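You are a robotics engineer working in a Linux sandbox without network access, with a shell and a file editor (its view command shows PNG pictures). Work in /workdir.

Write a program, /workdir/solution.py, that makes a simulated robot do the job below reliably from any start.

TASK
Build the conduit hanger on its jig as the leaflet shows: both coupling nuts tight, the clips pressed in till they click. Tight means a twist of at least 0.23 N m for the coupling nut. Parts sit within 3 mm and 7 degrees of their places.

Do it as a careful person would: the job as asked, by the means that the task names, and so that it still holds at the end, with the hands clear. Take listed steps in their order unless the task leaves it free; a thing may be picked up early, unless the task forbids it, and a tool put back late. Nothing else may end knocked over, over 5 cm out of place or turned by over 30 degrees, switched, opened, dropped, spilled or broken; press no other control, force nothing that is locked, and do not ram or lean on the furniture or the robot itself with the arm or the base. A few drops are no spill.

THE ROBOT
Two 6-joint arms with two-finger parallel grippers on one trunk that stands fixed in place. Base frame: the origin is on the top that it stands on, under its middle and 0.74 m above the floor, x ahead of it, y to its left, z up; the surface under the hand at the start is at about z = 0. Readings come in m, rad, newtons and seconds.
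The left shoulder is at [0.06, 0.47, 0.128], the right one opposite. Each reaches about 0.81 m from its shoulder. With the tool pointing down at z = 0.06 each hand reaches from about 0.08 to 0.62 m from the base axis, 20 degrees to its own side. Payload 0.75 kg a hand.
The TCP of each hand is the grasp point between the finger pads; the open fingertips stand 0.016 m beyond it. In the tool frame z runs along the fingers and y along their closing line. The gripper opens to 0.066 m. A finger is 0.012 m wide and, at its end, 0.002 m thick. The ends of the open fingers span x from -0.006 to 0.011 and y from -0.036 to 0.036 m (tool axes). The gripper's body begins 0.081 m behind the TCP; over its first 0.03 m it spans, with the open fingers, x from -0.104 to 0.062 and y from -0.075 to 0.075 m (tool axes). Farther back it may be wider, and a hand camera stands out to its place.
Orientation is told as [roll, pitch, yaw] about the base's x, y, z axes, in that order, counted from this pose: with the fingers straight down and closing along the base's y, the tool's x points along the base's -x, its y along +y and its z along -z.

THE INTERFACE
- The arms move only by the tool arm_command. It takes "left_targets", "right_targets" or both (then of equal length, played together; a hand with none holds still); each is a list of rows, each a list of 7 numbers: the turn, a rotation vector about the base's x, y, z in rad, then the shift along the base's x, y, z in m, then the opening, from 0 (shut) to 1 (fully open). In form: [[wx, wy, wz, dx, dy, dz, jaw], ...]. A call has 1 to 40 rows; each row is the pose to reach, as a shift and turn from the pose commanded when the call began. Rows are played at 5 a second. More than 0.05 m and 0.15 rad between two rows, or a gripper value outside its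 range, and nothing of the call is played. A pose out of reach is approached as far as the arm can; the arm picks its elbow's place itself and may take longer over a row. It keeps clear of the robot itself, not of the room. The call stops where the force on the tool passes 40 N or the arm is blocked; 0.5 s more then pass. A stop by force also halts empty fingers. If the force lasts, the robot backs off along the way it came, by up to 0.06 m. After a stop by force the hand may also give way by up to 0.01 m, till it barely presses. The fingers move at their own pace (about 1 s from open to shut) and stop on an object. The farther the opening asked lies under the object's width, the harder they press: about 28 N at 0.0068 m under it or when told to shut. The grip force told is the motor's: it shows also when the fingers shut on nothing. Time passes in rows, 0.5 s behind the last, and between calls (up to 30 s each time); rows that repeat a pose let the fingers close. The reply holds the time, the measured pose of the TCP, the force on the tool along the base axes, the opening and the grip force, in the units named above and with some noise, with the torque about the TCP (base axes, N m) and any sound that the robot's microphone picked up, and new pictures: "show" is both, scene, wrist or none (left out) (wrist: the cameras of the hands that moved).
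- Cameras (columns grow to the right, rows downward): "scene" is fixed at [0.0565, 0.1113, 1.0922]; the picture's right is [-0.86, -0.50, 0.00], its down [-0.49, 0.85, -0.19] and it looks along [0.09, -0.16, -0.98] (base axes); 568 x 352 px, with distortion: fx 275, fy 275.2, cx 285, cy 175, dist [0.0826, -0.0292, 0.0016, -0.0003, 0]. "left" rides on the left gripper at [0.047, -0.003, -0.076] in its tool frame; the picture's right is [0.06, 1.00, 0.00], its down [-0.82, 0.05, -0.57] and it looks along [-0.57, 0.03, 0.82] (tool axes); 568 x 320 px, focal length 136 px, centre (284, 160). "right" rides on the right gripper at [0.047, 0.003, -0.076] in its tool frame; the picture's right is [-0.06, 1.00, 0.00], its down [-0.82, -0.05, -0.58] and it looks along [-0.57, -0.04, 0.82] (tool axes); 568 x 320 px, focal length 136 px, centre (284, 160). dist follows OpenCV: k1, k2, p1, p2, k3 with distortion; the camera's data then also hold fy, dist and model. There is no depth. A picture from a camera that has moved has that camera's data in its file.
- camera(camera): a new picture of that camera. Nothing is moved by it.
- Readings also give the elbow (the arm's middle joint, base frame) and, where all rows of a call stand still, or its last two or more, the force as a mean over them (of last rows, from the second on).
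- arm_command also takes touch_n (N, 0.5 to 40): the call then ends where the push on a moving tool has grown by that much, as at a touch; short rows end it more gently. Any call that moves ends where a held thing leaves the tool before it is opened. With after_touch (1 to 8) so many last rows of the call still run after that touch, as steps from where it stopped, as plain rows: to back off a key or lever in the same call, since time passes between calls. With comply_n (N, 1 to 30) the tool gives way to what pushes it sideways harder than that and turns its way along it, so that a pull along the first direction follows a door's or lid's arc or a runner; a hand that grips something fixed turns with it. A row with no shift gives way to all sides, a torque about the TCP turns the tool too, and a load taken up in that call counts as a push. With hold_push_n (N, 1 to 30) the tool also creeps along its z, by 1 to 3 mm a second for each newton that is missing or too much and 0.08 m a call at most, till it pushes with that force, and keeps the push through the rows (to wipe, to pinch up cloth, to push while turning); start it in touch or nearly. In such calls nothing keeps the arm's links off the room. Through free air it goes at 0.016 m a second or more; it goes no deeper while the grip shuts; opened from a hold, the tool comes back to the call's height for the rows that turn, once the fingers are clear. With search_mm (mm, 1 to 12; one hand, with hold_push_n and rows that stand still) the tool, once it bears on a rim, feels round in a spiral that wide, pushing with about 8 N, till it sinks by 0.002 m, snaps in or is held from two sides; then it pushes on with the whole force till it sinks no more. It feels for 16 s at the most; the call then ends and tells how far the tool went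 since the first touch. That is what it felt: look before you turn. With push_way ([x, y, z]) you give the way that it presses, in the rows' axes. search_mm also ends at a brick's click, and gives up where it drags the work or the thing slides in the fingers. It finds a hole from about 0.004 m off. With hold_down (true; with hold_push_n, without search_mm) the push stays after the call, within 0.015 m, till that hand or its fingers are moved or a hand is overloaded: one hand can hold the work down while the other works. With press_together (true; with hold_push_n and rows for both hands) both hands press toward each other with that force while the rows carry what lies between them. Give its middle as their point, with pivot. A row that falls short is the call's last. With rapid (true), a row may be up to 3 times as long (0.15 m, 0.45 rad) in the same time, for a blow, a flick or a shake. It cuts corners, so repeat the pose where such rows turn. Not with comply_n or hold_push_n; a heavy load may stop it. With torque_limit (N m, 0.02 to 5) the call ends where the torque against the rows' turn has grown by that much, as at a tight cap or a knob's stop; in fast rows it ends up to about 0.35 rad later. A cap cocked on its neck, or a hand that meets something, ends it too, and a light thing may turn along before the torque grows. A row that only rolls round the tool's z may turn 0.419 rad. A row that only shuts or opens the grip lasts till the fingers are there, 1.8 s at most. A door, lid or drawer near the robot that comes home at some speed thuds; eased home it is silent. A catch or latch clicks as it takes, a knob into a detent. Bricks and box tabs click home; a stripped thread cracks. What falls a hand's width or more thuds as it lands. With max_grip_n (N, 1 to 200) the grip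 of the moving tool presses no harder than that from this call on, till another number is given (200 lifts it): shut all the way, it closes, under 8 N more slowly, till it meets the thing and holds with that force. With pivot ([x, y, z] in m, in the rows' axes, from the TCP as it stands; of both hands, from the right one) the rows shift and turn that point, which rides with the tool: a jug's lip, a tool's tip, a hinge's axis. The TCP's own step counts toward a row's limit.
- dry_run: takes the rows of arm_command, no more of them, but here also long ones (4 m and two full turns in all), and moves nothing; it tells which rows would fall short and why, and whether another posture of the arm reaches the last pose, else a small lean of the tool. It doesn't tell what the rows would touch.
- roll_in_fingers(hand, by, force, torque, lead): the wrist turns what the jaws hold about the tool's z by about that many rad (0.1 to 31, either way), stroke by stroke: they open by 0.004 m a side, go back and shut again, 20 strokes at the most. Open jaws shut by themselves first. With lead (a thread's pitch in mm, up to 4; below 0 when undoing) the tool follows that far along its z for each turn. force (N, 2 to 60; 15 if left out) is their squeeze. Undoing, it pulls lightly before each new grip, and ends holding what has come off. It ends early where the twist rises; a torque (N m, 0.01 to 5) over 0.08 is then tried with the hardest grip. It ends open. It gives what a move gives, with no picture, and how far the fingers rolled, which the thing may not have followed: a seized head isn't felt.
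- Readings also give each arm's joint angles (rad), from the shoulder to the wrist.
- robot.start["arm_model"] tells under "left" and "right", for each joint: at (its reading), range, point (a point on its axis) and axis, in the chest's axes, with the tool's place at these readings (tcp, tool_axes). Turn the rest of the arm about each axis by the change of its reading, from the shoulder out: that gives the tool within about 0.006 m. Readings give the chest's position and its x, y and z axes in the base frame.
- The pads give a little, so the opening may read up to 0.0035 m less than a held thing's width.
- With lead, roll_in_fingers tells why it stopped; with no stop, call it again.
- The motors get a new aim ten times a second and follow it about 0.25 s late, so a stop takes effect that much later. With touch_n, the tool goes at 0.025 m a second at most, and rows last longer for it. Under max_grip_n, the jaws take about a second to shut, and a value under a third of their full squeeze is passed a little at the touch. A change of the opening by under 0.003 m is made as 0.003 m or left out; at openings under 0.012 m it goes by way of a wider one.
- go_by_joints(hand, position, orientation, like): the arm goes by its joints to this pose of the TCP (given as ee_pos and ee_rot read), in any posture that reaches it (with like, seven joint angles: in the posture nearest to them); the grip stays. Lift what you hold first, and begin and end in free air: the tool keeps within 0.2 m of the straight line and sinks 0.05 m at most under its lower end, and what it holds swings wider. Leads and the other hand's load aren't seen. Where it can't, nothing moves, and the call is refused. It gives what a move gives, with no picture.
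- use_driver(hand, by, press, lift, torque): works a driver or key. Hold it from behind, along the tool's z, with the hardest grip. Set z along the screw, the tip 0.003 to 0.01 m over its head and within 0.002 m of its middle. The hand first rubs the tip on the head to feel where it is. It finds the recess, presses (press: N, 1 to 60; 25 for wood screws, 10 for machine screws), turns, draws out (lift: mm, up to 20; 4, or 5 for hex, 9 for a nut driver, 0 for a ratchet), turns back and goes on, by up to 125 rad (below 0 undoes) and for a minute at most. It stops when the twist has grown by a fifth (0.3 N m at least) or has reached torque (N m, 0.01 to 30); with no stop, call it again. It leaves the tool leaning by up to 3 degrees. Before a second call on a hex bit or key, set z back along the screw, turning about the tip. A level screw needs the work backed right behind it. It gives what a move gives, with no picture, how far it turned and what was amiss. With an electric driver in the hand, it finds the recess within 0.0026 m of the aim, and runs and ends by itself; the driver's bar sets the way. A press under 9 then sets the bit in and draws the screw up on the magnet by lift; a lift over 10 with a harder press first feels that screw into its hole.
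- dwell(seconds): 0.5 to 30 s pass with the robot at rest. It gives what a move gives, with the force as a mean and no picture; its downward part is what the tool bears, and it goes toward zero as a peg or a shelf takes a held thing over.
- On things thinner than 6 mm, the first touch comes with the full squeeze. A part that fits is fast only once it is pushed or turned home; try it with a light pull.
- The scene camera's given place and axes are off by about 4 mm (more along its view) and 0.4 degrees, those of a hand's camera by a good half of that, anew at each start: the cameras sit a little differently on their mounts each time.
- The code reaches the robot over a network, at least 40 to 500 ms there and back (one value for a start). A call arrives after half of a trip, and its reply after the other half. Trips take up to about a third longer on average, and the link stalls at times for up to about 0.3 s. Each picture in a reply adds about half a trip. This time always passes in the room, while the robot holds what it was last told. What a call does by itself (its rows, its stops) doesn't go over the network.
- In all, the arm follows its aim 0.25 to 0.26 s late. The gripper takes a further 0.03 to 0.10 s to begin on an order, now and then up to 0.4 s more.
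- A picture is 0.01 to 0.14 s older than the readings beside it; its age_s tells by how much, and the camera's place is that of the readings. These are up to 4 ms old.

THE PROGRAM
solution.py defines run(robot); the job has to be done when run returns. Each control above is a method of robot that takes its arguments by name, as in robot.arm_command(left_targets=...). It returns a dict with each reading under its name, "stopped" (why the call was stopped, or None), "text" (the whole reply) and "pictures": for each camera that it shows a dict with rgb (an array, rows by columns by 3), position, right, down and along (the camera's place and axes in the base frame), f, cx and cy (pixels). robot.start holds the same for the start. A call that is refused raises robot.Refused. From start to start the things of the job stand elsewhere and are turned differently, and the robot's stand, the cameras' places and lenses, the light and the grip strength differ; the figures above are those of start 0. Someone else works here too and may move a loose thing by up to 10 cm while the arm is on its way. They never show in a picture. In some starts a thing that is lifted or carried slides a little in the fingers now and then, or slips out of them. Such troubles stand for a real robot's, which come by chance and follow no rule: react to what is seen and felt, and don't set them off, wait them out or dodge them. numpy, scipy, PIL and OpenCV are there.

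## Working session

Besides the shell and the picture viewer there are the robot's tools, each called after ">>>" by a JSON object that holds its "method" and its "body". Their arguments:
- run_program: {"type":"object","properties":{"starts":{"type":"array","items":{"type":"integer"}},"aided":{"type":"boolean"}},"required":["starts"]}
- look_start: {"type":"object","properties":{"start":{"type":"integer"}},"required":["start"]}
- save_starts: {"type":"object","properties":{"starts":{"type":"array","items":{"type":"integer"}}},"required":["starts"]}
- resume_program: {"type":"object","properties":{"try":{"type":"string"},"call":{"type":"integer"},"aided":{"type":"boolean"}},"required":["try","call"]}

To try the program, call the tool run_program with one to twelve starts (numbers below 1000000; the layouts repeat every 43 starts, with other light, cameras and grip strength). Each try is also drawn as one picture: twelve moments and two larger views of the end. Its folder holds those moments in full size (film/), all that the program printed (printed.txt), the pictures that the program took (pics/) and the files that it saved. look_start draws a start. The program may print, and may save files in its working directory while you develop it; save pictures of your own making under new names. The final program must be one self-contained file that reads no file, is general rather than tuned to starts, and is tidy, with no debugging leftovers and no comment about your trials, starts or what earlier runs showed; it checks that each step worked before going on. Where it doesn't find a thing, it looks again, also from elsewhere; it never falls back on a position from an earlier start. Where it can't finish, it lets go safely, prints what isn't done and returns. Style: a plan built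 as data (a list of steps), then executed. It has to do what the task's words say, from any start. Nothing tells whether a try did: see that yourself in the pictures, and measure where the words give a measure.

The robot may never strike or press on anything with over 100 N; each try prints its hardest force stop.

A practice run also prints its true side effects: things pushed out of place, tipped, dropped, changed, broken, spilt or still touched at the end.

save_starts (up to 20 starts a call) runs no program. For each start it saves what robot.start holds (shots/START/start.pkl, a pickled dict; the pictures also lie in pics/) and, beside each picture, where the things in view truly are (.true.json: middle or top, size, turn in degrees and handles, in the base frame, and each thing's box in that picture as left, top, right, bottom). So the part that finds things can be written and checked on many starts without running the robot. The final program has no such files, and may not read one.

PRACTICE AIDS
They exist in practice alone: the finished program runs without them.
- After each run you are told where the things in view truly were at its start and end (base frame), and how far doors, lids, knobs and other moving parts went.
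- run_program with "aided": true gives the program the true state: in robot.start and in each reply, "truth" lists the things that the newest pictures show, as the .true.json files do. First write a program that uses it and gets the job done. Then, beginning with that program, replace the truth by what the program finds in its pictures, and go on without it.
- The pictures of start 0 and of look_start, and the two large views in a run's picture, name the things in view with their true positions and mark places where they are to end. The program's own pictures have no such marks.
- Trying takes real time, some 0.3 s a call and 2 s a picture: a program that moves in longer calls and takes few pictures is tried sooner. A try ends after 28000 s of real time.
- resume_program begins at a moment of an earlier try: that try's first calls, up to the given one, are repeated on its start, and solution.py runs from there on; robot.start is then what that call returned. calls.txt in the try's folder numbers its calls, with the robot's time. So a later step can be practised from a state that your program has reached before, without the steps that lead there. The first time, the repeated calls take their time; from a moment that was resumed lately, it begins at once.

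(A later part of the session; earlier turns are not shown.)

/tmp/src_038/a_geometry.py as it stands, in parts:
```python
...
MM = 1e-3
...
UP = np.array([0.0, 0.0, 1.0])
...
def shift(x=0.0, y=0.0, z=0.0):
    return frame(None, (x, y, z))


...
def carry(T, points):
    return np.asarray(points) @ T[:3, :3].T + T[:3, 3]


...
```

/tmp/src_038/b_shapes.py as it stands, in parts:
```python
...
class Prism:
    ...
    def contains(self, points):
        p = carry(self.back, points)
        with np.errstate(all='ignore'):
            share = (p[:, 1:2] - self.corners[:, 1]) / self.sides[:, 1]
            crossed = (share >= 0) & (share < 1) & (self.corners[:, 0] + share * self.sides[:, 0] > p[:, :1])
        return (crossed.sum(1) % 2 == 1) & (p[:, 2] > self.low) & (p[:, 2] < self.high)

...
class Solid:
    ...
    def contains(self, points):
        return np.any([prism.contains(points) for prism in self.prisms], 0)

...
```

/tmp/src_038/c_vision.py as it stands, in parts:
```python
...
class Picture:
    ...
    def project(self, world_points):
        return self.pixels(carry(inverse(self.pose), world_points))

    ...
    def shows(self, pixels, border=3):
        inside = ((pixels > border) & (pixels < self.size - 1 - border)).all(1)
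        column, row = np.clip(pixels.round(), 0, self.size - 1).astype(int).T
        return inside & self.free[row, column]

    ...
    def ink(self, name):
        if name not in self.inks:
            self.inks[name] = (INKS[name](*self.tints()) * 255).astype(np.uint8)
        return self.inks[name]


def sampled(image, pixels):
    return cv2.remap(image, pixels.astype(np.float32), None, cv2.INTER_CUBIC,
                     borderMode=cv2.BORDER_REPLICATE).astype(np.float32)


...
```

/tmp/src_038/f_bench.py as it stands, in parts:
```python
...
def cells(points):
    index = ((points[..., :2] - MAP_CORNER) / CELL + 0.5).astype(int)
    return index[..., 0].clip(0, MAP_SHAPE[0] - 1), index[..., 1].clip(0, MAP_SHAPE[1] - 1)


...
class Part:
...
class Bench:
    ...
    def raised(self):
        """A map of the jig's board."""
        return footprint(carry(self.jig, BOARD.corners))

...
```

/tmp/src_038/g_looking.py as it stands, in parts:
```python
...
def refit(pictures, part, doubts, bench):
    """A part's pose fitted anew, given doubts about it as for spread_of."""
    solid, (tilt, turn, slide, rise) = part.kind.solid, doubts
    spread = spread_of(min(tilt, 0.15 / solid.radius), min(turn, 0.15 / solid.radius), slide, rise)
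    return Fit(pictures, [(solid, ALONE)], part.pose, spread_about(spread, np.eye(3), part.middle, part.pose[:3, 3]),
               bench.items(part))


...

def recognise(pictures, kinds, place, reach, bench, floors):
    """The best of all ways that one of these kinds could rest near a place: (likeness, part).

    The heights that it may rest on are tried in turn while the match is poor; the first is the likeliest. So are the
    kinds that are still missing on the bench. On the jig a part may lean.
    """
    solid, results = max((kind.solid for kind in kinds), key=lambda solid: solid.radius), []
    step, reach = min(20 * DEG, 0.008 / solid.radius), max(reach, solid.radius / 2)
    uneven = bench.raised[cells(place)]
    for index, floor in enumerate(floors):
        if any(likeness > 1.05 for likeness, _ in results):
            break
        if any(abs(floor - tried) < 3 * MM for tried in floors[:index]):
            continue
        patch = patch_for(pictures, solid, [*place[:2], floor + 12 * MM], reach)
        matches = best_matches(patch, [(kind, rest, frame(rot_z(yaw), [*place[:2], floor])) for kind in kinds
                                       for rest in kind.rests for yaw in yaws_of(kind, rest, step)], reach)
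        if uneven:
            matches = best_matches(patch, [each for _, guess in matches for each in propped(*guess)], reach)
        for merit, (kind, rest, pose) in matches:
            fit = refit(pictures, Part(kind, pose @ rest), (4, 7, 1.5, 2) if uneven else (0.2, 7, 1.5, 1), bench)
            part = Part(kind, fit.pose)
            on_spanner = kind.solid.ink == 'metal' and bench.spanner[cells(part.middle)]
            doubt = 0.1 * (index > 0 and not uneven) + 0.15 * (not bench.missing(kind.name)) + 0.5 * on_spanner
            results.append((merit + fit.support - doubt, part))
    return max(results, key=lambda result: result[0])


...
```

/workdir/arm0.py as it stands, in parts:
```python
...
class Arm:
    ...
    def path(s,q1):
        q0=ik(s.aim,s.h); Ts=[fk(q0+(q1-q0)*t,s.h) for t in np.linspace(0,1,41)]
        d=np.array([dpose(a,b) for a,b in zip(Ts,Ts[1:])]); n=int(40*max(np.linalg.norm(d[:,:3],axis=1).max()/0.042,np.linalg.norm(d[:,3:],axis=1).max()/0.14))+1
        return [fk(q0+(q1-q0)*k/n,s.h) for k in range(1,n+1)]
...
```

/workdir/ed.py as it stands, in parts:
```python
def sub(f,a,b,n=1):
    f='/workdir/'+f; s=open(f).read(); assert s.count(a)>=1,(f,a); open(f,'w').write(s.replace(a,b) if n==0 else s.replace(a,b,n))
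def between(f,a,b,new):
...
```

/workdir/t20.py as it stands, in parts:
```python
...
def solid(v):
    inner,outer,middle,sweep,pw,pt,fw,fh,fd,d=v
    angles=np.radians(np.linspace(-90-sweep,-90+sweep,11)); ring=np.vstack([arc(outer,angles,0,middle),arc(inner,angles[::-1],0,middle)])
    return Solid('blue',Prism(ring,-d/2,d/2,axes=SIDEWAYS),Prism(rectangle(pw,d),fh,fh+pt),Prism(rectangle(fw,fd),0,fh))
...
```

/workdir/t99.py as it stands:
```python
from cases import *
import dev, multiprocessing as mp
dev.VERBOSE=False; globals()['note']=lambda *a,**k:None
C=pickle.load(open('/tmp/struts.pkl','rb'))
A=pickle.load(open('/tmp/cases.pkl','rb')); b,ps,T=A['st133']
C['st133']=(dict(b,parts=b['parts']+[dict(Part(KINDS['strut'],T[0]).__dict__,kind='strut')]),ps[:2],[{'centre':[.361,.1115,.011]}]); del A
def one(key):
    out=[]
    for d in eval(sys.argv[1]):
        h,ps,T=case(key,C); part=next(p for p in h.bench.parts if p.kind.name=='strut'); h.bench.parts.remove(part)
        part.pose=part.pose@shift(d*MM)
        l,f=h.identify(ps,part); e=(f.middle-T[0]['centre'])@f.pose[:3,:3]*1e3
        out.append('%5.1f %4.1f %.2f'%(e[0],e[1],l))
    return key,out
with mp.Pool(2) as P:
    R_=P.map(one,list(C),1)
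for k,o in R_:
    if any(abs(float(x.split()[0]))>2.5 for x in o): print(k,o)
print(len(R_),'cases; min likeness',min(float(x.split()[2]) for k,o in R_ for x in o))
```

```bash
cd /workdir; time python t99.py "[35,-50]" | tail -20; cat > /tmp/e2.py <<'EOF'
import sys; sys.path.insert(0,'/workdir')
from ed import *
sub('src/g_looking.py','''def recognise(''','''def slid_along(pictures, solid, pose):
    """A long solid's pose, slid lengthwise to where the middle line of its top best shows its slots, holes and ends."""
    steps = np.arange(-2 * solid.radius, 2 * solid.radius, MM)
    line = np.outer(steps, [1, 0, 0]) + UP * (solid.corners[:, 2].max() - 0.5 * MM)
    inked = 0
    for picture in pictures:
        pixels = picture.project(carry(pose, line))
        inked += (sampled(picture.ink(solid.ink), pixels[None])[0] / 255 - 0.5) * picture.shows(pixels)
    merit = np.correlate(inked, solid.contains(line) * 1.0, 'same') - abs(steps) * 20
    return pose @ shift(steps[merit.argmax()])


def recognise(''')
sub('src/g_looking.py','''            fit = refit(pictures, Part(kind, pose @ rest), (4, 7, 1.5, 2) if uneven else (0.2, 7, 1.5, 1), bench)
''','''            fit = refit(pictures, Part(kind, pose @ rest), doubts, bench)
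            if kind.long:
                fit = refit(pictures, Part(kind, slid_along(pictures, kind.solid, fit.pose)), doubts, bench)
''')
sub('src/g_looking.py','''    uneven = bench.raised[cells(place)]
''','''    uneven = bench.raised[cells(place)]
    doubts = (4, 7, 1.5, 2) if uneven else (0.2, 7, 1.5, 1)
''')
EOF
python /tmp/e2.py; time python t99.py "[0,35,-50]" | tail -20
```

```text
032_start115 [' 14.0 -0.0 0.88', ' -0.2 -0.1 1.09']
st133 ['-11.3  0.4 1.06', ' 23.1  0.4 1.06']
55 cases; min likeness 0.88
55 cases; min likeness 0.94
real	1m28.660s
user	2m50.119s
sys	0m0.995s

real	3m31.687s
user	6m50.139s
sys	0m1.118s
```

```bash
cd /workdir; cat t93.py | cut -c1-240; cat t95.py | cut -c1-240; (time timeout 400 python t93.py) 2>&1 | grep -v "^ spot\|^ study" | tail -30 | cut -c1-200
```

```text
from cases import *
import time
def spanner(key,b,_c={}):
    n=re.search(r'\d\d\d',key); run='034_start123' if not n or n[0]=='123' else '032_start'+n[0]
    if run not in _c:
        f='/tmp/sp_%s.pkl'%run
        if not os.path.exists(f):
            ps,jig,leaf=survey_of(run); k=min(int(re.search(r'state(\d+)',f).group(1)) for f in glob.glob(f'runs/{run}/state*.pkl')); bb=restored(run,k+1,first_rec(run)).bench
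            pickle.dump(locate_spanner([p.without(bb.known_things()+bb.board()) for p in ps]),open(f,'wb'))
        _c[run]=pickle.load(open(f,'rb'))
    b.spanner=_c[run]; b.label=min((b.jig@shift(y=y*MM) for y in (-29,29)),key=lambda p:p[0,3])
def tr(T,name):
    return sorted({(*np.round(np.array(t['centre'])*1e3).astype(int).tolist(),t['yaw'],t['tilt']) for t in T if name in t['name']})
def prep(key,name):
    h,ps,T=case(key); b=h.bench; spanner(key,b)
    if key[0]=='s' and key[1]!='p': b.parts=[p for p in b.parts if p.kind.name!='strut']
    elif not b.missing('bolt'):
        c=[p for p in b.parts if p.kind.name=='bolt' and not p.fitted]
        if key.startswith('b121'): c=[p for p in c if p.middle[0]>0.14]
        b.parts.remove(min(c,key=lambda p:length(p.middle-b.jig[:3,3])))
    return h,ps,T
if __name__=='__main__':
  for key in sys.argv[1:]:
    name='strut' if key[0]=='s' and key[1]!='p' else 'bolt'
    h,ps,T=prep(key,name); print('##',key,tr(T,name)); t=time.time(); n=len(h.bench.parts)
    h.spot_parts(ps if key[-1]=='s' else ps[:3]); print('   ->',[(p.kind.name,p.middle*1e3) for p in h.bench.parts[n:]],'%.1fs'%(time.time()-t))
from t52 import *
import dev,time
dev.VERBOSE=False; from t52 import _NAMES
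for run in sys.argv[1:]:
    run=os.path.basename(run); ps,jig,leaf=survey_of(run); T={}
    for i,(n,kk,r) in enumerate(records(run)):
        for t in r.get('truth',[]): T[(t['name'],*np.round(t['centre'],3))]=t
        if i>24: break
    h=Builder.__new__(Builder); h.bench=b=Bench(); b.jig=jig; b.stand_leaflet(leaf); b.label=locate_label(ps,jig); t0=time.time(); h.spot_parts(ps); e=[]
    for p in b.parts:
        c=[length(np.array(t['centre'])-p.middle) for t in T.values() if _NAMES.get(t['name'],t['name'])==p.kind.name]; e.append(min(c or [1]))
    print(run,len(b.parts),np.array(e)*1e3,'%.0fs'%(time.time()-t0),flush=True)

real	0m1.551s
user	0m1.193s
sys	0m0.299s
```

```bash
cd /workdir; (timeout 280 python t93.py s116 s120 s118 s115 s122 s114 2>&1 | cut -c1-200 > /tmp/o93.txt &) ; timeout 280 python t95.py $(ls -d runs/030_start* | head -10) 2>&1 | cut -c1-160; sleep 2; cat /tmp/o93.txt
```

```text
030_start100 13 [0.8 1.3 0.9 1.5 0.7 0.9 0.8 1.2 7.4 0.9 0.6 1.0 1.9] 25s
030_start101 13 [0.9 1.1 0.7 0.7 1.0 1.7 0.3 1.2 4.5 1.0 0.8 0.6 1.2] 20s
030_start102 13 [0.2 0.6 1.1 1.2 1.2 1.1 0.9 1.0 1.9 0.9 1.1 1.7 1.8] 18s
030_start103 13 [0.5 0.6 1.2 0.8 1.2 0.9 0.7 1.0 1.0 1.0 0.9 1.3 0.9] 18s
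030_start104 13 [0.6 1.0 0.9 0.4 0.5 0.3 6.1 0.6 1.0 1.5 1.2 0.8 0.2] 19s
030_start105 13 [0.6 0.8 0.6 0.7 0.9 0.7 0.7 1.4 5.5 0.5 1.9 1.4 1.0] 20s
030_start106 13 [1.0 0.4 0.6 0.6 0.7 1.8 1.0 1.9 0.9 1.1 0.2 1.0 1.0] 22s
030_start107 13 [2.4 2.3 2.7 2.8 2.1 2.6 3.1 2.2 2.0 3.0 3.7 3.3 2.8] 22s
030_start108 13 [0.3 0.5 0.9 1.1 1.1 0.8 1.2 0.3 0.5 0.6 1.0 0.3 0.7] 26s
030_start110 13 [1.3 0.7 1.8 0.7 0.7 1.4 2.7 2.0 1.3 1.8 1.2 1.8 1.3] 29s
## s116 [(279, 50, 50, 89.0, 4)]
 spot strut 1.10 0.00 [279 49 51]
 spot strut 0.38 0.00 [-148 -9.5 11]
 spot strut 0.38 0.00 [222 305 10]
   -> [('strut', array([279, 49, 51]))] 7.8s
## s120 [(279, 49, 50, 91.0, 4)]
 spot strut 1.21 0.00 [279 49 51]
 spot strut 0.44 0.00 [153 286 11]
 spot strut 0.33 0.00 [-152 -7.1 11]
   -> [('strut', array([279, 49, 51]))] 11.2s
## s118 [(280, 50, 41, -90.0, 0)]
 spot strut 1.13 0.00 [280 50 41]
 spot strut 0.34 0.00 [221 309 9.2]
 spot strut 0.36 0.00 [-147 -12 10]
   -> [('strut', array([280, 50, 41]))] 5.6s
## s115 [(339, -92, 20, -86.0, 35)]
 spot strut 0.56 0.00 [335 -98 15]
 spot strut 0.14 0.00 [-77 124 12]
   -> [] 4.2s
## s122 [(344, -52, 11, -90.0, 0)]
 spot strut 1.17 0.00 [345 -51 11]
   -> [('strut', array([345, -51, 11]))] 3.1s
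## s114 [(267, 101, 29, 133.0, 0)]
 spot strut 1.19 0.00 [267 101 29]
 spot strut 0.59 0.00 [230 102 8.5]
   -> [('strut', array([267, 101, 29]))] 5.2s
```

```bash
cd /workdir; python - <<'EOF'
from ed import *
sub('src/g_looking.py',"""'same') - abs(steps) * 20""","""'same') - 0.02 * abs(steps) / MM""")
EOF
python mk.py final; awk 'length>120' solution.py; diff /tmp/final_037.py solution.py; cp solution.py /tmp/final_039.py; cp -r src /tmp/src_039; python -c "import solution"
```

```text
2334 lines
1329a1330,1341
> def slid_along(pictures, solid, pose):
>     """A long solid's pose, slid lengthwise to where the middle line of its top best shows its slots, holes and ends."""
>     steps = np.arange(-2 * solid.radius, 2 * solid.radius, MM)
>     line = np.outer(steps, [1, 0, 0]) + UP * (solid.corners[:, 2].max() - 0.5 * MM)
>     inked = 0
>     for picture in pictures:
>         pixels = picture.project(carry(pose, line))
>         inked += (sampled(picture.ink(solid.ink), pixels[None])[0] / 255 - 0.5) * picture.shows(pixels)
>     merit = np.correlate(inked, solid.contains(line) * 1.0, 'same') - 0.02 * abs(steps) / MM
>     return pose @ shift(steps[merit.argmax()])
> 
> 
1338a1351
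>     doubts = (4, 7, 1.5, 2) if uneven else (0.2, 7, 1.5, 1)
1350c1363,1365
<             fit = refit(pictures, Part(kind, pose @ rest), (4, 7, 1.5, 2) if uneven else (0.2, 7, 1.5, 1), bench)
---
>             fit = refit(pictures, Part(kind, pose @ rest), doubts, bench)
>             if kind.long:
>                 fit = refit(pictures, Part(kind, slid_along(pictures, kind.solid, fit.pose)), doubts, bench)
```

>>> {"method": "run_program", "body": {"starts": [144,145,146,147,148,149,150,151,152,153,154,155], "aided": false}}

```text
start 144: the program ran to its end; ended at 1548 s after 639 calls; force stops 0; side effects: none; picture: runs/040_start144/film.png
truly, at the start (base frame, m): slotted strut middle [0.125, -0.012, 0.011], turned -85.0 degrees; hex bolt middle [0.565, 0.217, 0.024], turned -178.0 degrees; square washer middle [0.353, 0.424, 0.017], turned -80.0 degrees; saddle washer middle [0.138, 0.342, 0.008], turned -152.0 degrees; hex bolt middle [0.313, 0.272, 0.024], turned -167.0 degrees; square washer middle [0.365, 0.353, 0.017], turned -80.0 degrees; saddle washer middle [0.229, 0.372, 0.008], turned 57.0 degrees; coupling nut middle [0.09, -0.31, 0.009], turned -101.0 degrees; coupling nut middle [0.116, -0.202, 0.009], turned -126.0 degrees; small conduit clip middle [0.181, -0.2, 0.011], turned 103.0 degrees; large conduit clip middle [0.426, 0.081, 0.011], turned -157.0 degrees; large conduit clip middle [0.47, -0.317, 0.016], turned 30.0 degrees; small conduit clip middle [0.176, -0.29, 0.011], turned 71.0 degrees; clip holder middle [0.35, -0.25, 0.008], turned -90.0 degrees; conduit hanger leaflet middle [0.641, -0.03, 0.133], turned -87.0 degrees; spanner middle [0.465, -0.281, 0.005], turned -105.0 degrees
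truly, at the end (base frame, m): slotted strut middle [0.28, 0.051, 0.041], turned 90.0 degrees; hex bolt middle [0.28, -0.075, 0.042], turned 146.0 degrees; square washer middle [0.28, -0.076, 0.027], turned 90.0 degrees; saddle washer middle [0.279, -0.075, 0.049], turned 90.0 degrees; saddle washer middle [0.28, 0.175, 0.049], turned 89.0 degrees; coupling nut middle [0.28, -0.075, 0.072], turned -89.0 degrees; coupling nut middle [0.28, 0.175, 0.072], turned 97.0 degrees; small conduit clip middle [0.28, 0.126, 0.061], turned -90.0 degrees; large conduit clip middle [0.28, 0.076, 0.064], turned -90.0 degrees; large conduit clip middle [0.28, 0.026, 0.064], turned -90.0 degrees; small conduit clip middle [0.28, -0.024, 0.061], turned -90.0 degrees; washer holder middle [0.359, 0.389, 0.007], turned -80.0 degrees; clip holder middle [0.35, -0.25, 0.008], turned -90.0 degrees; spanner middle [0.465, -0.281, 0.005], turned -105.0 degrees
Trouble with the square washer at -125 mm: stopped in row 16 (left hand): the held thing left the tool; the commanded pose is now the measured one.
The twist on the coupling nut at -125 mm came to 0.42 N m.
The twist on the coupling nut at +125 mm came to 0.42 N m.
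The hanger is built.

start 145: the program ran to its end; ended at 1452 s after 571 calls; force stops 0; side effects: none; picture: runs/040_start145/film.png
truly, at the start (base frame, m): slotted strut middle [0.403, -0.012, 0.011], turned -88.0 degrees; hex bolt middle [0.474, 0.249, 0.024], turned 6.0 degrees; square washer middle [0.402, 0.278, 0.017], turned -85.0 degrees; saddle washer middle [0.188, 0.249, 0.008], turned 23.0 degrees; hex bolt middle [0.468, 0.066, 0.024], turned 46.0 degrees; square washer middle [0.408, 0.207, 0.017], turned -85.0 degrees; saddle washer middle [0.459, 0.397, 0.008], turned -38.0 degrees; coupling nut middle [0.339, -0.096, 0.009], turned -166.0 degrees; coupling nut middle [0.152, -0.174, 0.009], turned 111.0 degrees; small conduit clip middle [0.268, -0.31, 0.011], turned 22.0 degrees; large conduit clip middle [0.061, -0.296, 0.011], turned 76.0 degrees; large conduit clip middle [0.244, -0.422, 0.011], turned -27.0 degrees; small conduit clip middle [0.377, -0.533, 0.011], turned 147.0 degrees; washer holder middle [0.405, 0.242, 0.007], turned -85.0 degrees; conduit hanger leaflet middle [0.622, 0.03, 0.133], turned -94.0 degrees; clip holder middle [0.35, -0.35, 0.008], turned -90.0 degrees
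truly, at the end (base frame, m): slotted strut middle [0.279, -0.049, 0.041], turned -90.0 degrees; square washer middle [0.279, -0.175, 0.027], turned 90.0 degrees; saddle washer middle [0.28, 0.075, 0.049], turned 90.0 degrees; square washer middle [0.28, 0.075, 0.027], turned 180.0 degrees; saddle washer middle [0.279, -0.176, 0.049], turned -90.0 degrees; coupling nut middle [0.28, 0.075, 0.072], turned -31.0 degrees; coupling nut middle [0.28, -0.175, 0.072], turned -38.0 degrees; small conduit clip middle [0.279, 0.026, 0.061], turned 90.0 degrees; large conduit clip middle [0.279, -0.024, 0.064], turned 90.0 degrees; large conduit clip middle [0.279, -0.074, 0.064], turned 90.0 degrees; small conduit clip middle [0.279, -0.124, 0.061], turned -90.0 degrees; clip holder middle [0.35, -0.35, 0.008], turned -90.0 degrees; spanner middle [0.445, -0.311, 0.005], turned -103.0 degrees; washer holder middle [0.405, 0.243, 0.007], turned -85.0 degrees
The twist on the coupling nut at -125 mm came to 0.45 N m.
The twist on the coupling nut at +125 mm came to 0.37 N m.
The hanger is built.

start 146: the program ran to its end; ended at 1450 s after 605 calls; force stops 0; side effects: none; picture: runs/040_start146/film.png
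truly, at the start (base frame, m): slotted strut middle [0.376, 0.037, 0.011], turned -92.0 degrees; hex bolt middle [0.404, 0.279, 0.024], turned -113.0 degrees; square washer middle [0.319, 0.369, 0.017], turned -93.0 degrees; saddle washer middle [0.325, 0.501, 0.008], turned -104.0 degrees; hex bolt middle [0.129, 0.185, 0.024], turned 111.0 degrees; square washer middle [0.316, 0.297, 0.017], turned -93.0 degrees; saddle washer middle [0.066, 0.327, 0.008], turned 23.0 degrees; coupling nut middle [0.115, -0.263, 0.009], turned 14.0 degrees; coupling nut middle [0.144, -0.088, 0.009], turned -138.0 degrees; small conduit clip middle [0.461, -0.247, 0.015], turned -138.0 degrees; large conduit clip middle [0.458, 0.129, 0.011], turned 14.0 degrees; large conduit clip middle [0.278, -0.445, 0.011], turned 176.0 degrees; small conduit clip middle [0.19, -0.342, 0.011], turned -80.0 degrees; clip holder middle [0.35, -0.25, 0.008], turned -90.0 degrees; spanner middle [0.436, -0.264, 0.005], turned -93.0 degrees; washer holder middle [0.317, 0.333, 0.007], turned -93.0 degrees
truly, at the end (base frame, m): slotted strut middle [0.28, 0.05, 0.041], turned 90.0 degrees; hex bolt middle [0.28, -0.075, 0.042], turned -34.0 degrees; square washer middle [0.28, -0.075, 0.027], turned 90.0 degrees; saddle washer middle [0.28, -0.075, 0.049], turned -90.0 degrees; square washer middle [0.28, 0.175, 0.027], turned 90.0 degrees; saddle washer middle [0.281, 0.175, 0.049], turned -91.0 degrees; coupling nut middle [0.28, -0.075, 0.072], turned -34.0 degrees; coupling nut middle [0.28, 0.175, 0.072], turned -81.0 degrees; small conduit clip middle [0.281, 0.125, 0.061], turned -90.0 degrees; large conduit clip middle [0.28, 0.075, 0.064], turned -90.0 degrees; large conduit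 clip middle [0.28, 0.025, 0.064], turned 90.0 degrees; small conduit clip middle [0.28, -0.025, 0.061], turned -90.0 degrees; washer holder middle [0.317, 0.333, 0.007], turned -93.0 degrees; clip holder middle [0.35, -0.25, 0.008], turned -90.0 degrees; spanner middle [0.436, -0.264, 0.005], turned -93.0 degrees
The twist on the coupling nut at -125 mm came to 0.40 N m.
The twist on the coupling nut at +125 mm came to 0.44 N m.
The hanger is built.

start 147: the program ran to its end; ended at 1552 s after 627 calls; force stops 0; side effects: none; picture: runs/040_start147/film.png
truly, at the start (base frame, m): slotted strut middle [0.282, 0.033, 0.011], turned -86.0 degrees; hex bolt middle [0.225, 0.499, 0.024], turned 137.0 degrees; square washer middle [0.272, 0.419, 0.017], turned -91.0 degrees; saddle washer middle [0.395, 0.346, 0.008], turned 141.0 degrees; hex bolt middle [0.267, 0.284, 0.024], turned 120.0 degrees; square washer middle [0.271, 0.347, 0.017], turned -91.0 degrees; saddle washer middle [0.381, 0.13, 0.008], turned 57.0 degrees; coupling nut middle [0.349, 0.009, 0.009], turned -44.0 degrees; coupling nut middle [0.072, -0.129, 0.009], turned -90.0 degrees; small conduit clip middle [0.352, -0.179, 0.017], turned 159.0 degrees; large conduit clip middle [0.122, -0.144, 0.011], turned 76.0 degrees; large conduit clip middle [0.084, -0.051, 0.011], turned 6.0 degrees; small conduit clip middle [0.25, -0.415, 0.011], turned -28.0 degrees; spanner middle [0.371, -0.241, 0.005], turned -84.0 degrees; conduit hanger leaflet middle [0.547, 0.07, 0.133], turned -90.0 degrees; clip holder middle [0.25, -0.25, 0.008], turned -90.0 degrees
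truly, at the end (base frame, m): slotted strut middle [0.18, 0.049, 0.041], turned 90.0 degrees; square washer middle [0.18, -0.076, 0.027], turned 90.0 degrees; saddle washer middle [0.179, -0.075, 0.049], turned 90.0 degrees; saddle washer middle [0.181, 0.175, 0.049], turned 90.0 degrees; coupling nut middle [0.18, 0.175, 0.072], turned 24.0 degrees; coupling nut middle [0.18, -0.075, 0.072], turned -74.0 degrees; small conduit clip middle [0.18, 0.124, 0.061], turned -90.0 degrees; large conduit clip middle [0.18, 0.074, 0.064], turned -90.0 degrees; large conduit clip middle [0.18, 0.024, 0.064], turned -90.0 degrees; small conduit clip middle [0.18, -0.026, 0.061], turned -90.0 degrees; washer holder middle [0.271, 0.383, 0.007], turned -91.0 degrees; clip holder middle [0.25, -0.25, 0.008], turned -90.0 degrees; spanner middle [0.371, -0.242, 0.005], turned -84.0 degrees
The twist on the coupling nut at -125 mm came to 0.37 N m.
The twist on the coupling nut at +125 mm came to 0.32 N m.
The hanger is built.

start 148: the program ran to its end; ended at 1512 s after 585 calls; force stops 0; side effects: none; picture: runs/040_start148/film.png
truly, at the start (base frame, m): slotted strut middle [0.348, 0.098, 0.011], turned -85.0 degrees; hex bolt middle [0.093, 0.088, 0.024], turned -111.0 degrees; square washer middle [0.307, 0.427, 0.017], turned -88.0 degrees; saddle washer middle [0.447, 0.459, 0.008], turned -109.0 degrees; hex bolt middle [0.236, 0.342, 0.024], turned -148.0 degrees; square washer middle [0.31, 0.355, 0.017], turned -88.0 degrees; saddle washer middle [0.158, 0.367, 0.008], turned 9.0 degrees; coupling nut middle [0.23, -0.243, 0.009], turned -148.0 degrees; coupling nut middle [0.229, -0.141, 0.009], turned -90.0 degrees; small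 conduit clip middle [0.107, 0.026, 0.011], turned -107.0 degrees; large conduit clip middle [0.372, -0.296, 0.018], turned -136.0 degrees; large conduit clip middle [0.251, -0.312, 0.011], turned 164.0 degrees; small conduit clip middle [0.103, -0.154, 0.011], turned -179.0 degrees; spanner middle [0.381, -0.229, 0.005], turned -95.0 degrees; washer holder middle [0.309, 0.391, 0.007], turned -88.0 degrees; clip holder middle [0.3, -0.2, 0.008], turned -90.0 degrees
truly, at the end (base frame, m): slotted strut middle [0.23, 0.1, 0.041], turned 90.0 degrees; saddle washer middle [0.229, -0.025, 0.049], turned -90.0 degrees; saddle washer middle [0.23, 0.225, 0.049], turned 90.0 degrees; coupling nut middle [0.23, -0.025, 0.072], turned 97.0 degrees; coupling nut middle [0.23, 0.225, 0.072], turned -147.0 degrees; small conduit clip middle [0.23, 0.175, 0.061], turned -90.0 degrees; large conduit clip middle [0.23, 0.075, 0.064], turned -90.0 degrees; large conduit clip middle [0.23, 0.125, 0.064], turned -90.0 degrees; small conduit clip middle [0.23, 0.025, 0.061], turned -90.0 degrees; washer holder middle [0.309, 0.391, 0.007], turned -88.0 degrees; spanner middle [0.381, -0.229, 0.005], turned -95.0 degrees; clip holder middle [0.3, -0.2, 0.008], turned -90.0 degrees
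The twist on the coupling nut at -125 mm came to 0.41 N m.
The twist on the coupling nut at +125 mm came to 0.40 N m.
The hanger is built.

start 149: the program ran to its end; ended at 1398 s after 586 calls; force stops 0; side effects: none; picture: runs/040_start149/film.png
truly, at the start (base frame, m): slotted strut middle [0.319, 0.154, 0.011], turned -92.0 degrees; hex bolt middle [0.362, 0.497, 0.024], turned 174.0 degrees; square washer middle [0.233, 0.413, 0.017], turned -99.0 degrees; saddle washer middle [0.394, 0.161, 0.008], turned -144.0 degrees; hex bolt middle [0.112, 0.221, 0.024], turned -105.0 degrees; square washer middle [0.222, 0.342, 0.017], turned -99.0 degrees; saddle washer middle [0.359, 0.35, 0.008], turned 117.0 degrees; coupling nut middle [0.138, -0.173, 0.009], turned 12.0 degrees; coupling nut middle [0.051, -0.202, 0.009], turned -62.0 degrees; small conduit clip middle [0.14, 0.026, 0.011], turned 25.0 degrees; large conduit clip middle [0.185, -0.12, 0.011], turned -93.0 degrees; large conduit clip middle [0.337, -0.178, 0.011], turned -40.0 degrees; small conduit clip middle [0.302, -0.406, 0.011], turned -30.0 degrees; clip holder middle [0.288, -0.19, 0.008], turned -99.0 degrees; spanner middle [0.489, -0.173, 0.005], turned -105.0 degrees; washer holder middle [0.228, 0.377, 0.007], turned -99.0 degrees
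truly, at the end (base frame, m): slotted strut middle [0.23, 0.1, 0.041], turned 90.0 degrees; saddle washer middle [0.23, 0.225, 0.049], turned -90.0 degrees; saddle washer middle [0.229, -0.025, 0.049], turned -90.0 degrees; coupling nut middle [0.23, 0.225, 0.072], turned 32.0 degrees; coupling nut middle [0.23, -0.025, 0.072], turned 158.0 degrees; small conduit clip middle [0.23, 0.175, 0.061], turned -90.0 degrees; large conduit clip middle [0.23, 0.125, 0.064], turned -90.0 degrees; large conduit clip middle [0.23, 0.075, 0.064], turned -90.0 degrees; small conduit clip middle [0.229, 0.025, 0.061], turned -90.0 degrees; washer holder middle [0.228, 0.378, 0.007], turned -99.0 degrees; clip holder middle [0.287, -0.19, 0.008], turned -99.0 degrees; spanner middle [0.489, -0.173, 0.005], turned -105.0 degrees
The twist on the coupling nut at -125 mm came to 0.45 N m.
Trouble with the coupling nut at +125 mm: stopped in row 5 (right hand): the held thing left the tool; the commanded pose is now the measured one.
The twist on the coupling nut at +125 mm came to 0.41 N m.
The hanger is built.

start 150: the program ran to its end; ended at 2215 s after 940 calls; force stops 0; side effects: none; picture: runs/040_start150/film.png
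truly, at the start (base frame, m): slotted strut middle [0.193, 0.183, 0.011], turned 94.0 degrees; hex bolt middle [0.226, 0.55, 0.024], turned -4.0 degrees; square washer middle [0.353, 0.467, 0.017], turned -102.0 degrees; saddle washer middle [0.412, 0.166, 0.008], turned 70.0 degrees; hex bolt middle [0.048, 0.343, 0.024], turned 9.0 degrees; square washer middle [0.338, 0.397, 0.017], turned -102.0 degrees; saddle washer middle [0.368, 0.298, 0.008], turned 86.0 degrees; coupling nut middle [0.148, -0.248, 0.009], turned 137.0 degrees; coupling nut middle [0.282, -0.175, 0.009], turned -97.0 degrees; small conduit clip middle [0.207, -0.109, 0.011], turned -69.0 degrees; large conduit clip middle [0.185, -0.044, 0.011], turned -167.0 degrees; large conduit clip middle [0.304, -0.104, 0.011], turned 143.0 degrees; small conduit clip middle [0.401, 0.08, 0.011], turned 75.0 degrees; clip holder middle [0.35, -0.2, 0.008], turned -90.0 degrees; spanner middle [0.488, -0.148, 0.005], turned -72.0 degrees; washer holder middle [0.345, 0.432, 0.007], turned -102.0 degrees
truly, at the end (base frame, m): slotted strut middle [0.28, 0.1, 0.041], turned 90.0 degrees; hex bolt middle [0.28, -0.025, 0.042], turned -94.0 degrees; saddle washer middle [0.279, -0.025, 0.049], turned -90.0 degrees; square washer middle [0.28, -0.025, 0.027], turned -92.0 degrees; saddle washer middle [0.28, 0.225, 0.049], turned -91.0 degrees; coupling nut middle [0.28, -0.025, 0.072], turned 31.0 degrees; coupling nut middle [0.28, 0.225, 0.072], turned -73.0 degrees; small conduit clip middle [0.28, 0.025, 0.061], turned 90.0 degrees; large conduit clip middle [0.28, 0.125, 0.064], turned -90.0 degrees; large conduit clip middle [0.28, 0.075, 0.064], turned 90.0 degrees; small conduit clip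 middle [0.28, 0.175, 0.061], turned -89.0 degrees; washer holder middle [0.345, 0.432, 0.007], turned -102.0 degrees; clip holder middle [0.35, -0.203, 0.008], turned -90.0 degrees; conduit hanger leaflet middle [0.602, 0.225, 0.133], turned -79.0 degrees
Trouble with the square washer at -125 mm: the square washer would not go in.
Trouble with the square washer at -125 mm: the square washer has turned in the fingers.
Displaced: the bolt at -125 mm.
The twist on the coupling nut at -125 mm came to 0.38 N m.
The twist on the coupling nut at +125 mm came to 0.36 N m.
The hanger is built.

start 151: the program ran to its end; ended at 1428 s after 594 calls; force stops 0; side effects: none; picture: runs/040_start151/film.png
truly, at the start (base frame, m): slotted strut middle [0.409, -0.053, 0.011], turned 77.0 degrees; hex bolt middle [0.152, 0.248, 0.024], turned 116.0 degrees; square washer middle [0.323, 0.309, 0.017], turned -102.0 degrees; saddle washer middle [0.369, 0.402, 0.008], turned 88.0 degrees; hex bolt middle [0.459, 0.15, 0.024], turned 152.0 degrees; square washer middle [0.308, 0.239, 0.017], turned -102.0 degrees; saddle washer middle [0.147, 0.366, 0.008], turned 8.0 degrees; coupling nut middle [0.158, -0.362, 0.009], turned 96.0 degrees; coupling nut middle [0.187, 0.003, 0.009], turned -104.0 degrees; small conduit clip middle [0.411, -0.356, 0.014], turned 66.0 degrees; large conduit clip middle [0.131, -0.146, 0.011], turned -26.0 degrees; large conduit clip middle [0.273, -0.461, 0.011], turned 69.0 degrees; small conduit clip middle [0.205, -0.255, 0.011], turned 160.0 degrees; washer holder middle [0.315, 0.274, 0.007], turned -102.0 degrees; clip holder middle [0.35, -0.35, 0.008], turned -90.0 degrees; conduit hanger leaflet middle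 [0.639, -0.117, 0.133], turned -103.0 degrees
truly, at the end (base frame, m): slotted strut middle [0.279, -0.05, 0.041], turned 90.0 degrees; square washer middle [0.28, -0.175, 0.027], turned -90.0 degrees; saddle washer middle [0.28, -0.175, 0.049], turned 90.0 degrees; saddle washer middle [0.279, 0.074, 0.049], turned -90.0 degrees; coupling nut middle [0.28, -0.175, 0.072], turned -96.0 degrees; coupling nut middle [0.28, 0.075, 0.072], turned -34.0 degrees; small conduit clip middle [0.28, -0.125, 0.061], turned -90.0 degrees; large conduit clip middle [0.279, -0.025, 0.064], turned 90.0 degrees; large conduit clip middle [0.279, -0.075, 0.064], turned 90.0 degrees; small conduit clip middle [0.279, 0.025, 0.061], turned -90.0 degrees; clip holder middle [0.35, -0.35, 0.008], turned -90.0 degrees; spanner middle [0.431, -0.376, 0.005], turned -100.0 degrees; washer holder middle [0.315, 0.274, 0.007], turned -102.0 degrees
The twist on the coupling nut at -125 mm came to 0.46 N m.
The twist on the coupling nut at +125 mm came to 0.39 N m.
The hanger is built.

start 152: the program ran to its end; ended at 1602 s after 585 calls; force stops 0; side effects: none; picture: runs/040_start152/film.png
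truly, at the start (base frame, m): slotted strut middle [0.358, 0.005, 0.011], turned -88.0 degrees; hex bolt middle [0.124, 0.106, 0.024], turned -43.0 degrees; square washer middle [0.284, 0.282, 0.017], turned -93.0 degrees; saddle washer middle [0.404, 0.278, 0.008], turned -98.0 degrees; hex bolt middle [0.089, 0.282, 0.024], turned 141.0 degrees; square washer middle [0.281, 0.21, 0.017], turned -93.0 degrees; saddle washer middle [0.165, 0.362, 0.008], turned -104.0 degrees; coupling nut middle [0.105, -0.039, 0.009], turned 48.0 degrees; coupling nut middle [0.151, -0.356, 0.009], turned -6.0 degrees; small conduit clip middle [0.061, -0.246, 0.011], turned -87.0 degrees; large conduit clip middle [0.372, -0.412, 0.018], turned 155.0 degrees; large conduit clip middle [0.152, -0.238, 0.011], turned 41.0 degrees; small conduit clip middle [0.24, -0.356, 0.011], turned 119.0 degrees; washer holder middle [0.282, 0.246, 0.007], turned -93.0 degrees; conduit hanger leaflet middle [0.575, -0.046, 0.133], turned -95.0 degrees; clip holder middle [0.3, -0.35, 0.008], turned -90.0 degrees
truly, at the end (base frame, m): slotted strut middle [0.23, -0.049, 0.041], turned -90.0 degrees; square washer middle [0.23, -0.175, 0.027], turned -90.0 degrees; saddle washer middle [0.23, 0.075, 0.049], turned 90.0 degrees; saddle washer middle [0.23, -0.175, 0.049], turned 90.0 degrees; coupling nut middle [0.23, 0.075, 0.072], turned -40.0 degrees; coupling nut middle [0.23, -0.175, 0.072], turned 89.0 degrees; small conduit clip middle [0.23, 0.026, 0.061], turned -90.0 degrees; large conduit clip middle [0.23, -0.074, 0.064], turned 90.0 degrees; large conduit clip middle [0.23, -0.024, 0.064], turned -90.0 degrees; small conduit clip middle [0.23, -0.124, 0.061], turned -90.0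 degrees; clip holder middle [0.3, -0.35, 0.008], turned -90.0 degrees; spanner middle [0.398, -0.338, 0.005], turned -102.0 degrees; washer holder middle [0.282, 0.246, 0.007], turned -93.0 degrees
The twist on the coupling nut at -125 mm came to 0.42 N m.
The twist on the coupling nut at +125 mm came to 0.39 N m.
The hanger is built.

start 153: the program ran to its end; ended at 1699 s after 619 calls; force stops 0; side effects: none; picture: runs/040_start153/film.png
truly, at the start (base frame, m): slotted strut middle [0.417, 0.107, 0.011], turned -86.0 degrees; hex bolt middle [0.504, 0.274, 0.024], turned 135.0 degrees; square washer middle [0.331, 0.423, 0.017], turned -75.0 degrees; saddle washer middle [0.19, 0.249, 0.008], turned 83.0 degrees; hex bolt middle [0.167, 0.031, 0.024], turned -115.0 degrees; square washer middle [0.349, 0.353, 0.017], turned -75.0 degrees; saddle washer middle [0.617, 0.221, 0.008], turned -110.0 degrees; coupling nut middle [0.189, -0.027, 0.009], turned 76.0 degrees; coupling nut middle [0.194, -0.27, 0.009], turned 164.0 degrees; small conduit clip middle [0.445, -0.166, 0.011], turned 66.0 degrees; large conduit clip middle [0.256, -0.425, 0.011], turned -144.0 degrees; large conduit clip middle [0.436, -0.342, 0.016], turned -58.0 degrees; small conduit clip middle [0.421, -0.292, 0.018], turned 53.0 degrees; clip holder middle [0.35, -0.25, 0.008], turned -90.0 degrees; spanner middle [0.416, -0.299, 0.005], turned -93.0 degrees; conduit hanger leaflet middle [0.601, -0.062, 0.133], turned -88.0 degrees
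truly, at the end (base frame, m): slotted strut middle [0.28, 0.05, 0.041], turned 90.0 degrees; hex bolt middle [0.28, -0.075, 0.042], turned -154.0 degrees; square washer middle [0.28, -0.075, 0.027], turned 90.0 degrees; saddle washer middle [0.28, 0.175, 0.049], turned -90.0 degrees; saddle washer middle [0.28, -0.075, 0.049], turned 89.0 degrees; coupling nut middle [0.28, 0.175, 0.072], turned -24.0 degrees; coupling nut middle [0.28, -0.075, 0.072], turned -89.0 degrees; small conduit clip middle [0.28, 0.125, 0.061], turned -90.0 degrees; large conduit clip middle [0.28, 0.025, 0.064], turned 90.0 degrees; large conduit clip middle [0.28, 0.075, 0.064], turned 90.0 degrees; small conduit clip middle [0.28, -0.025, 0.061], turned 90.0 degrees; washer holder middle [0.34, 0.388, 0.007], turned -75.0 degrees; spanner middle [0.416, -0.3, 0.005], turned -93.0 degrees; clip holder middle [0.35, -0.25, 0.008], turned -90.0 degrees
The twist on the coupling nut at -125 mm came to 0.39 N m.
The twist on the coupling nut at +125 mm came to 0.40 N m.
The hanger is built.

start 154: the program ran to its end; ended at 1374 s after 582 calls; force stops 0; side effects: none; picture: runs/040_start154/film.png
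truly, at the start (base frame, m): slotted strut middle [0.388, 0.074, 0.011], turned -89.0 degrees; hex bolt middle [0.344, 0.445, 0.024], turned 97.0 degrees; square washer middle [0.403, 0.346, 0.017], turned -82.0 degrees; saddle washer middle [0.063, 0.116, 0.008], turned -159.0 degrees; hex bolt middle [0.133, 0.178, 0.024], turned -43.0 degrees; square washer middle [0.413, 0.274, 0.017], turned -82.0 degrees; saddle washer middle [0.246, 0.333, 0.008], turned -19.0 degrees; coupling nut middle [0.199, -0.147, 0.009], turned -28.0 degrees; coupling nut middle [0.284, -0.212, 0.009], turned 157.0 degrees; small conduit clip middle [0.142, -0.264, 0.011], turned -92.0 degrees; large conduit clip middle [0.463, 0.083, 0.011], turned 73.0 degrees; large conduit clip middle [0.446, -0.339, 0.018], turned 86.0 degrees; small conduit clip middle [0.425, -0.257, 0.014], turned -171.0 degrees; clip holder middle [0.35, -0.25, 0.008], turned -90.0 degrees; spanner middle [0.452, -0.266, 0.005], turned -92.0 degrees; washer holder middle [0.408, 0.31, 0.007], turned -82.0 degrees
truly, at the end (base frame, m): slotted strut middle [0.28, 0.05, 0.041], turned -90.0 degrees; hex bolt middle [0.28, -0.075, 0.042], turned 145.0 degrees; square washer middle [0.28, -0.076, 0.027], turned -90.0 degrees; saddle washer middle [0.279, -0.075, 0.049], turned -90.0 degrees; saddle washer middle [0.28, 0.175, 0.049], turned -91.0 degrees; coupling nut middle [0.28, 0.175, 0.072], turned -137.0 degrees; coupling nut middle [0.28, -0.075, 0.072], turned -25.0 degrees; small conduit clip middle [0.279, -0.025, 0.061], turned 89.0 degrees; large conduit clip middle [0.28, 0.075, 0.064], turned -90.0 degrees; large conduit clip middle [0.28, 0.025, 0.064], turned -90.0 degrees; small conduit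 clip middle [0.28, 0.125, 0.061], turned -90.0 degrees; washer holder middle [0.408, 0.31, 0.007], turned -82.0 degrees; clip holder middle [0.35, -0.25, 0.008], turned -90.0 degrees; spanner middle [0.452, -0.266, 0.005], turned -92.0 degrees
The twist on the coupling nut at -125 mm came to 0.38 N m.
The twist on the coupling nut at +125 mm came to 0.38 N m.
The hanger is built.

start 155: the program ran to its end; ended at 1689 s after 599 calls; force stops 0; side effects: none; picture: runs/040_start155/film.png
truly, at the start (base frame, m): slotted strut middle [0.419, -0.01, 0.011], turned -103.0 degrees; hex bolt middle [0.259, 0.349, 0.024], turned 126.0 degrees; square washer middle [0.355, 0.274, 0.017], turned -87.0 degrees; saddle washer middle [0.207, 0.172, 0.008], turned -12.0 degrees; hex bolt middle [0.506, 0.16, 0.024], turned 41.0 degrees; square washer middle [0.359, 0.202, 0.017], turned -87.0 degrees; saddle washer middle [0.211, 0.279, 0.008], turned 116.0 degrees; coupling nut middle [0.124, -0.107, 0.009], turned 63.0 degrees; coupling nut middle [0.21, -0.04, 0.009], turned 34.0 degrees; small conduit clip middle [0.058, -0.212, 0.011], turned -121.0 degrees; large conduit clip middle [0.302, -0.526, 0.011], turned 177.0 degrees; large conduit clip middle [0.415, -0.203, 0.011], turned -118.0 degrees; small conduit clip middle [0.248, -0.282, 0.011], turned 24.0 degrees; washer holder middle [0.357, 0.238, 0.007], turned -87.0 degrees; clip holder middle [0.35, -0.35, 0.008], turned -90.0 degrees; spanner middle [0.429, -0.356, 0.005], turned -85.0 degrees
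truly, at the end (base frame, m): slotted strut middle [0.182, 0.127, 0.023], turned -71.0 degrees; hex bolt middle [0.199, -0.064, 0.014], turned -79.0 degrees; square washer middle [0.195, -0.07, 0.018], turned 161.0 degrees; saddle washer middle [0.133, 0.245, 0.027], turned -71.0 degrees; hex bolt middle [0.14, 0.246, 0.024], turned -72.0 degrees; square washer middle [0.154, 0.25, 0.02], turned 109.0 degrees; saddle washer middle [0.052, -0.026, 0.026], turned -113.0 degrees; coupling nut middle [0.16, -0.159, 0.015], turned 60.0 degrees; coupling nut middle [0.113, 0.237, 0.034], turned -37.0 degrees; small conduit clip middle [0.058, -0.212, 0.011], turned -121.0 degrees; large conduit clip middle [0.302, -0.526, 0.011], turned 177.0 degrees; large conduit clip middle [0.415, -0.203, 0.011], turned -118.0 degrees; small conduit clip middle [0.248, -0.282, 0.011], turned 24.0 degrees; clip holder middle [0.35, -0.35, 0.008], turned -90.0 degrees; spanner middle [0.429, -0.356, 0.005], turned -85.0 degrees; washer holder middle [0.357, 0.238, 0.007], turned -87.0 degrees
: the fingers did not close well on the coupling nut.
Trouble with the coupling nut at +125 mm: the fingers did not close well on the coupling nut.
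Trouble with the coupling nut at +125 mm: stopped in row 12 (left hand): the held thing left the tool; the commanded pose is now the measured one.
Trouble with the coupling nut at +125 mm: the coupling nut met nothing at its seat.
Displaced: the saddle washer at +125 mm.
Trouble with the saddle washer at +125 mm: no saddle washer lies where one was seen.
Trouble with the saddle washer at +125 mm: no saddle washer lies where one was seen.
Trouble with the saddle washer at +125 mm: no saddle washer lies where one was seen.
Trouble with the saddle washer at +125 mm: the saddle washer has turned in the fingers.
Trouble with the saddle washer at +125 mm: stopped in row 9 (left hand): the held thing left the tool; the commanded pose is now the measured one.
Trouble with the saddle washer at +125 mm: stopped in row 5 (left hand): the force on the tool changed by as much as was asked; the commanded pose now lies on the row's line, as far along as the tool got.
Trouble with the saddle washer at +125 mm: stopped in row 2 (left hand): the force on the tool changed by as much as was asked; the commanded pose now lies on the row's line, as far along as the tool got.
Trouble with the saddle washer at +125 mm: stopped in row 12 (left hand): the held thing left the tool; the commanded pose is now the measured one.
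Trouble with the saddle washer at +125 mm: stopped in row 4 (left hand): the force on the tool changed by as much as was asked; the commanded pose now lies on the row's line, as far along as the tool got.
Trouble with the saddle washer at +125 mm: stopped in row 2 (left hand): the force on the tool changed by as much as was asked; the commanded pose now lies on the row's line, as far along as the tool got.
Trouble with the saddle washer at +125 mm: the fingers did not close well on the saddle washer.
Trouble with the saddle washer at +125 mm: stopped in row 3 (left hand): the held thing left the tool; the commanded pose is now the measured one.
Trouble with the saddle washer at +125 mm: stopped in row 15 (left hand): the held thing left the tool; the commanded pose is now the measured one.
Giving up: the saddle washer at +125 mm did not work out.
Not done: the saddle washer at +125 mm; the coupling nut at +125 mm; the small clip at -75 mm; the large clip at -25 mm; the large clip at +25 mm; the small clip at +75 mm.
```

```bash
cd /workdir; cut -c1-170 runs/040_start155/printed.txt | head -14; ls runs/040_start155/pics/*.png | sed 's/.*\///; s/.png//; s/left/l/; s/right/r/' | tr '\n' ' '; echo; awk 'NR%20==0 {printf "%s:%s ", $1,$2}' runs/040_start155/calls.txt
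```

```text
Trouble with the coupling nut at -125 mm: stopped in row 1 (left hand): the held thing left the tool; the commanded pose is now the measured one.
The twist on the coupling nut at -125 mm came to 0.38 N m.
Trouble with the coupling nut at +125 mm: the coupling nut has moved.
Trouble with the coupling nut at +125 mm: no coupling nut lies where one was seen.
Trouble with the coupling nut at +125 mm: the fingers did not close well on the coupling nut.
Trouble with the coupling nut at +125 mm: the fingers did not close well on the coupling nut.
Trouble with the coupling nut at +125 mm: stopped in row 12 (left hand): the held thing left the tool; the commanded pose is now the measured one.
Trouble with the coupling nut at +125 mm: the coupling nut met nothing at its seat.
Displaced: the saddle washer at +125 mm.
Trouble with the saddle washer at +125 mm: no saddle washer lies where one was seen.
Trouble with the saddle washer at +125 mm: no saddle washer lies where one was seen.
Trouble with the saddle washer at +125 mm: no saddle washer lies where one was seen.
Trouble with the saddle washer at +125 mm: the saddle washer has turned in the fingers.
Trouble with the saddle washer at +125 mm: stopped in row 9 (left hand): the held thing left the tool; the commanded pose is now the measured one.
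000_l 000_r 000_scene 004_l 006_l 007_l 008_l 010_l 011_l 012_l 014_l 015_l 016_l 019_r 021_r 022_r 023_r 025_r 026_r 027_r 029_r 030_r 031_r 033_r 035_r 036_r 038_r 039_r 041_r 042_r 044_r 047_l 049_l 050_l 052_l 053_l 055_l 056_l 058_l 059_l 061_l 062_l 067_l 069_l 080_l 081_l 082_l 084_l 085_l 091_l 092_l 106_l 107_l 108_l 109_l 111_l 115_l 117_l 135_l 136_l 137_l 139_l 140_l 145_l 146_l 171_l 172_l 173_l 174_l 177_r 183_r 185_r 197_r 198_r 201_l 202_l 203_l 209_l 210_l 226_l 227_l 228_l 230_l 231_l 236_l 237_l 254_l 255_l 256_l 257_l 258_l 263_l 269_l 270_l 274_l 279_l 281_l 282_l 283_l 284_l 285_l 289_l 297_l 298_l 302_l 303_l 308_l 373_l 375_r 376_r 378_l 383_l 393_l 395_r 396_r 397_r 398_r 399_r 400_r 401_r 402_r 405_l 406_l 407_l 414_l 415_l 416_l 417_l 423_l 425_r 426_r 427_r 428_r 430_l 435_l 439_l 440_l 441_l 442_l 443_l 444_l 445_l 446_l 447_l 448_l 449_l 450_l 451_l 453_r 454_r 455_r 456_r 457_r 459_r 460_r 461_r 462_r 463_r 464_r 465_r 467_r 471_r 472_r 480_r 486_r 487_r 488_r 489_r 490_r 491_r 492_r 493_r 495_l 496_l 497_l 498_l 499_l 501_l 502_l 503_l 504_l 505_l 507_r 508_r 509_r 510_r 511_r 512_r 513_r 514_r 515_r 516_r 518_l 519_l 520_l 521_l 522_l 525_r 526_r 527_r 528_r 529_r 531_l 532_l 533_l 534_l 535_l 536_l 537_l 538_l 539_l 540_l 542_r 543_r 544_r 545_r 546_r 547_r 549_r 550_r 551_r 552_r 554_l 555_l 556_l 560_l 561_l 565_l 566_l 567_l 568_l 569_l 570_l 576_l 583_l 584_l 585_l 586_l 590_l 591_l 592_l 597_l 598_l 599_l 603_l 607_l 608_l 609_l 610_l 611_l 612_l 616_l 617_l 618_l 623_l 624_l 625_l 631_l 632_l 634_l 635_l 639_l 643_l 644_l 645_l 646_l 648_l 649_l 653_l 
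20:39.5 40:133.5 60:214.8 80:261.4 100:308.9 120:358.3 140:389.6 160:441.7 180:499.2 200:546.8 220:597.7 240:632.9 260:692.6 280:733.3 300:774.7 320:813.8 340:867.8 360:940.5 380:1013.3 400:1064.7 420:1127.2 440:1177.2 460:1226.2 480:1304.9 500:1354.6 520:1420.6 540:1485.6 560:1554.5 580:1632.1 
```

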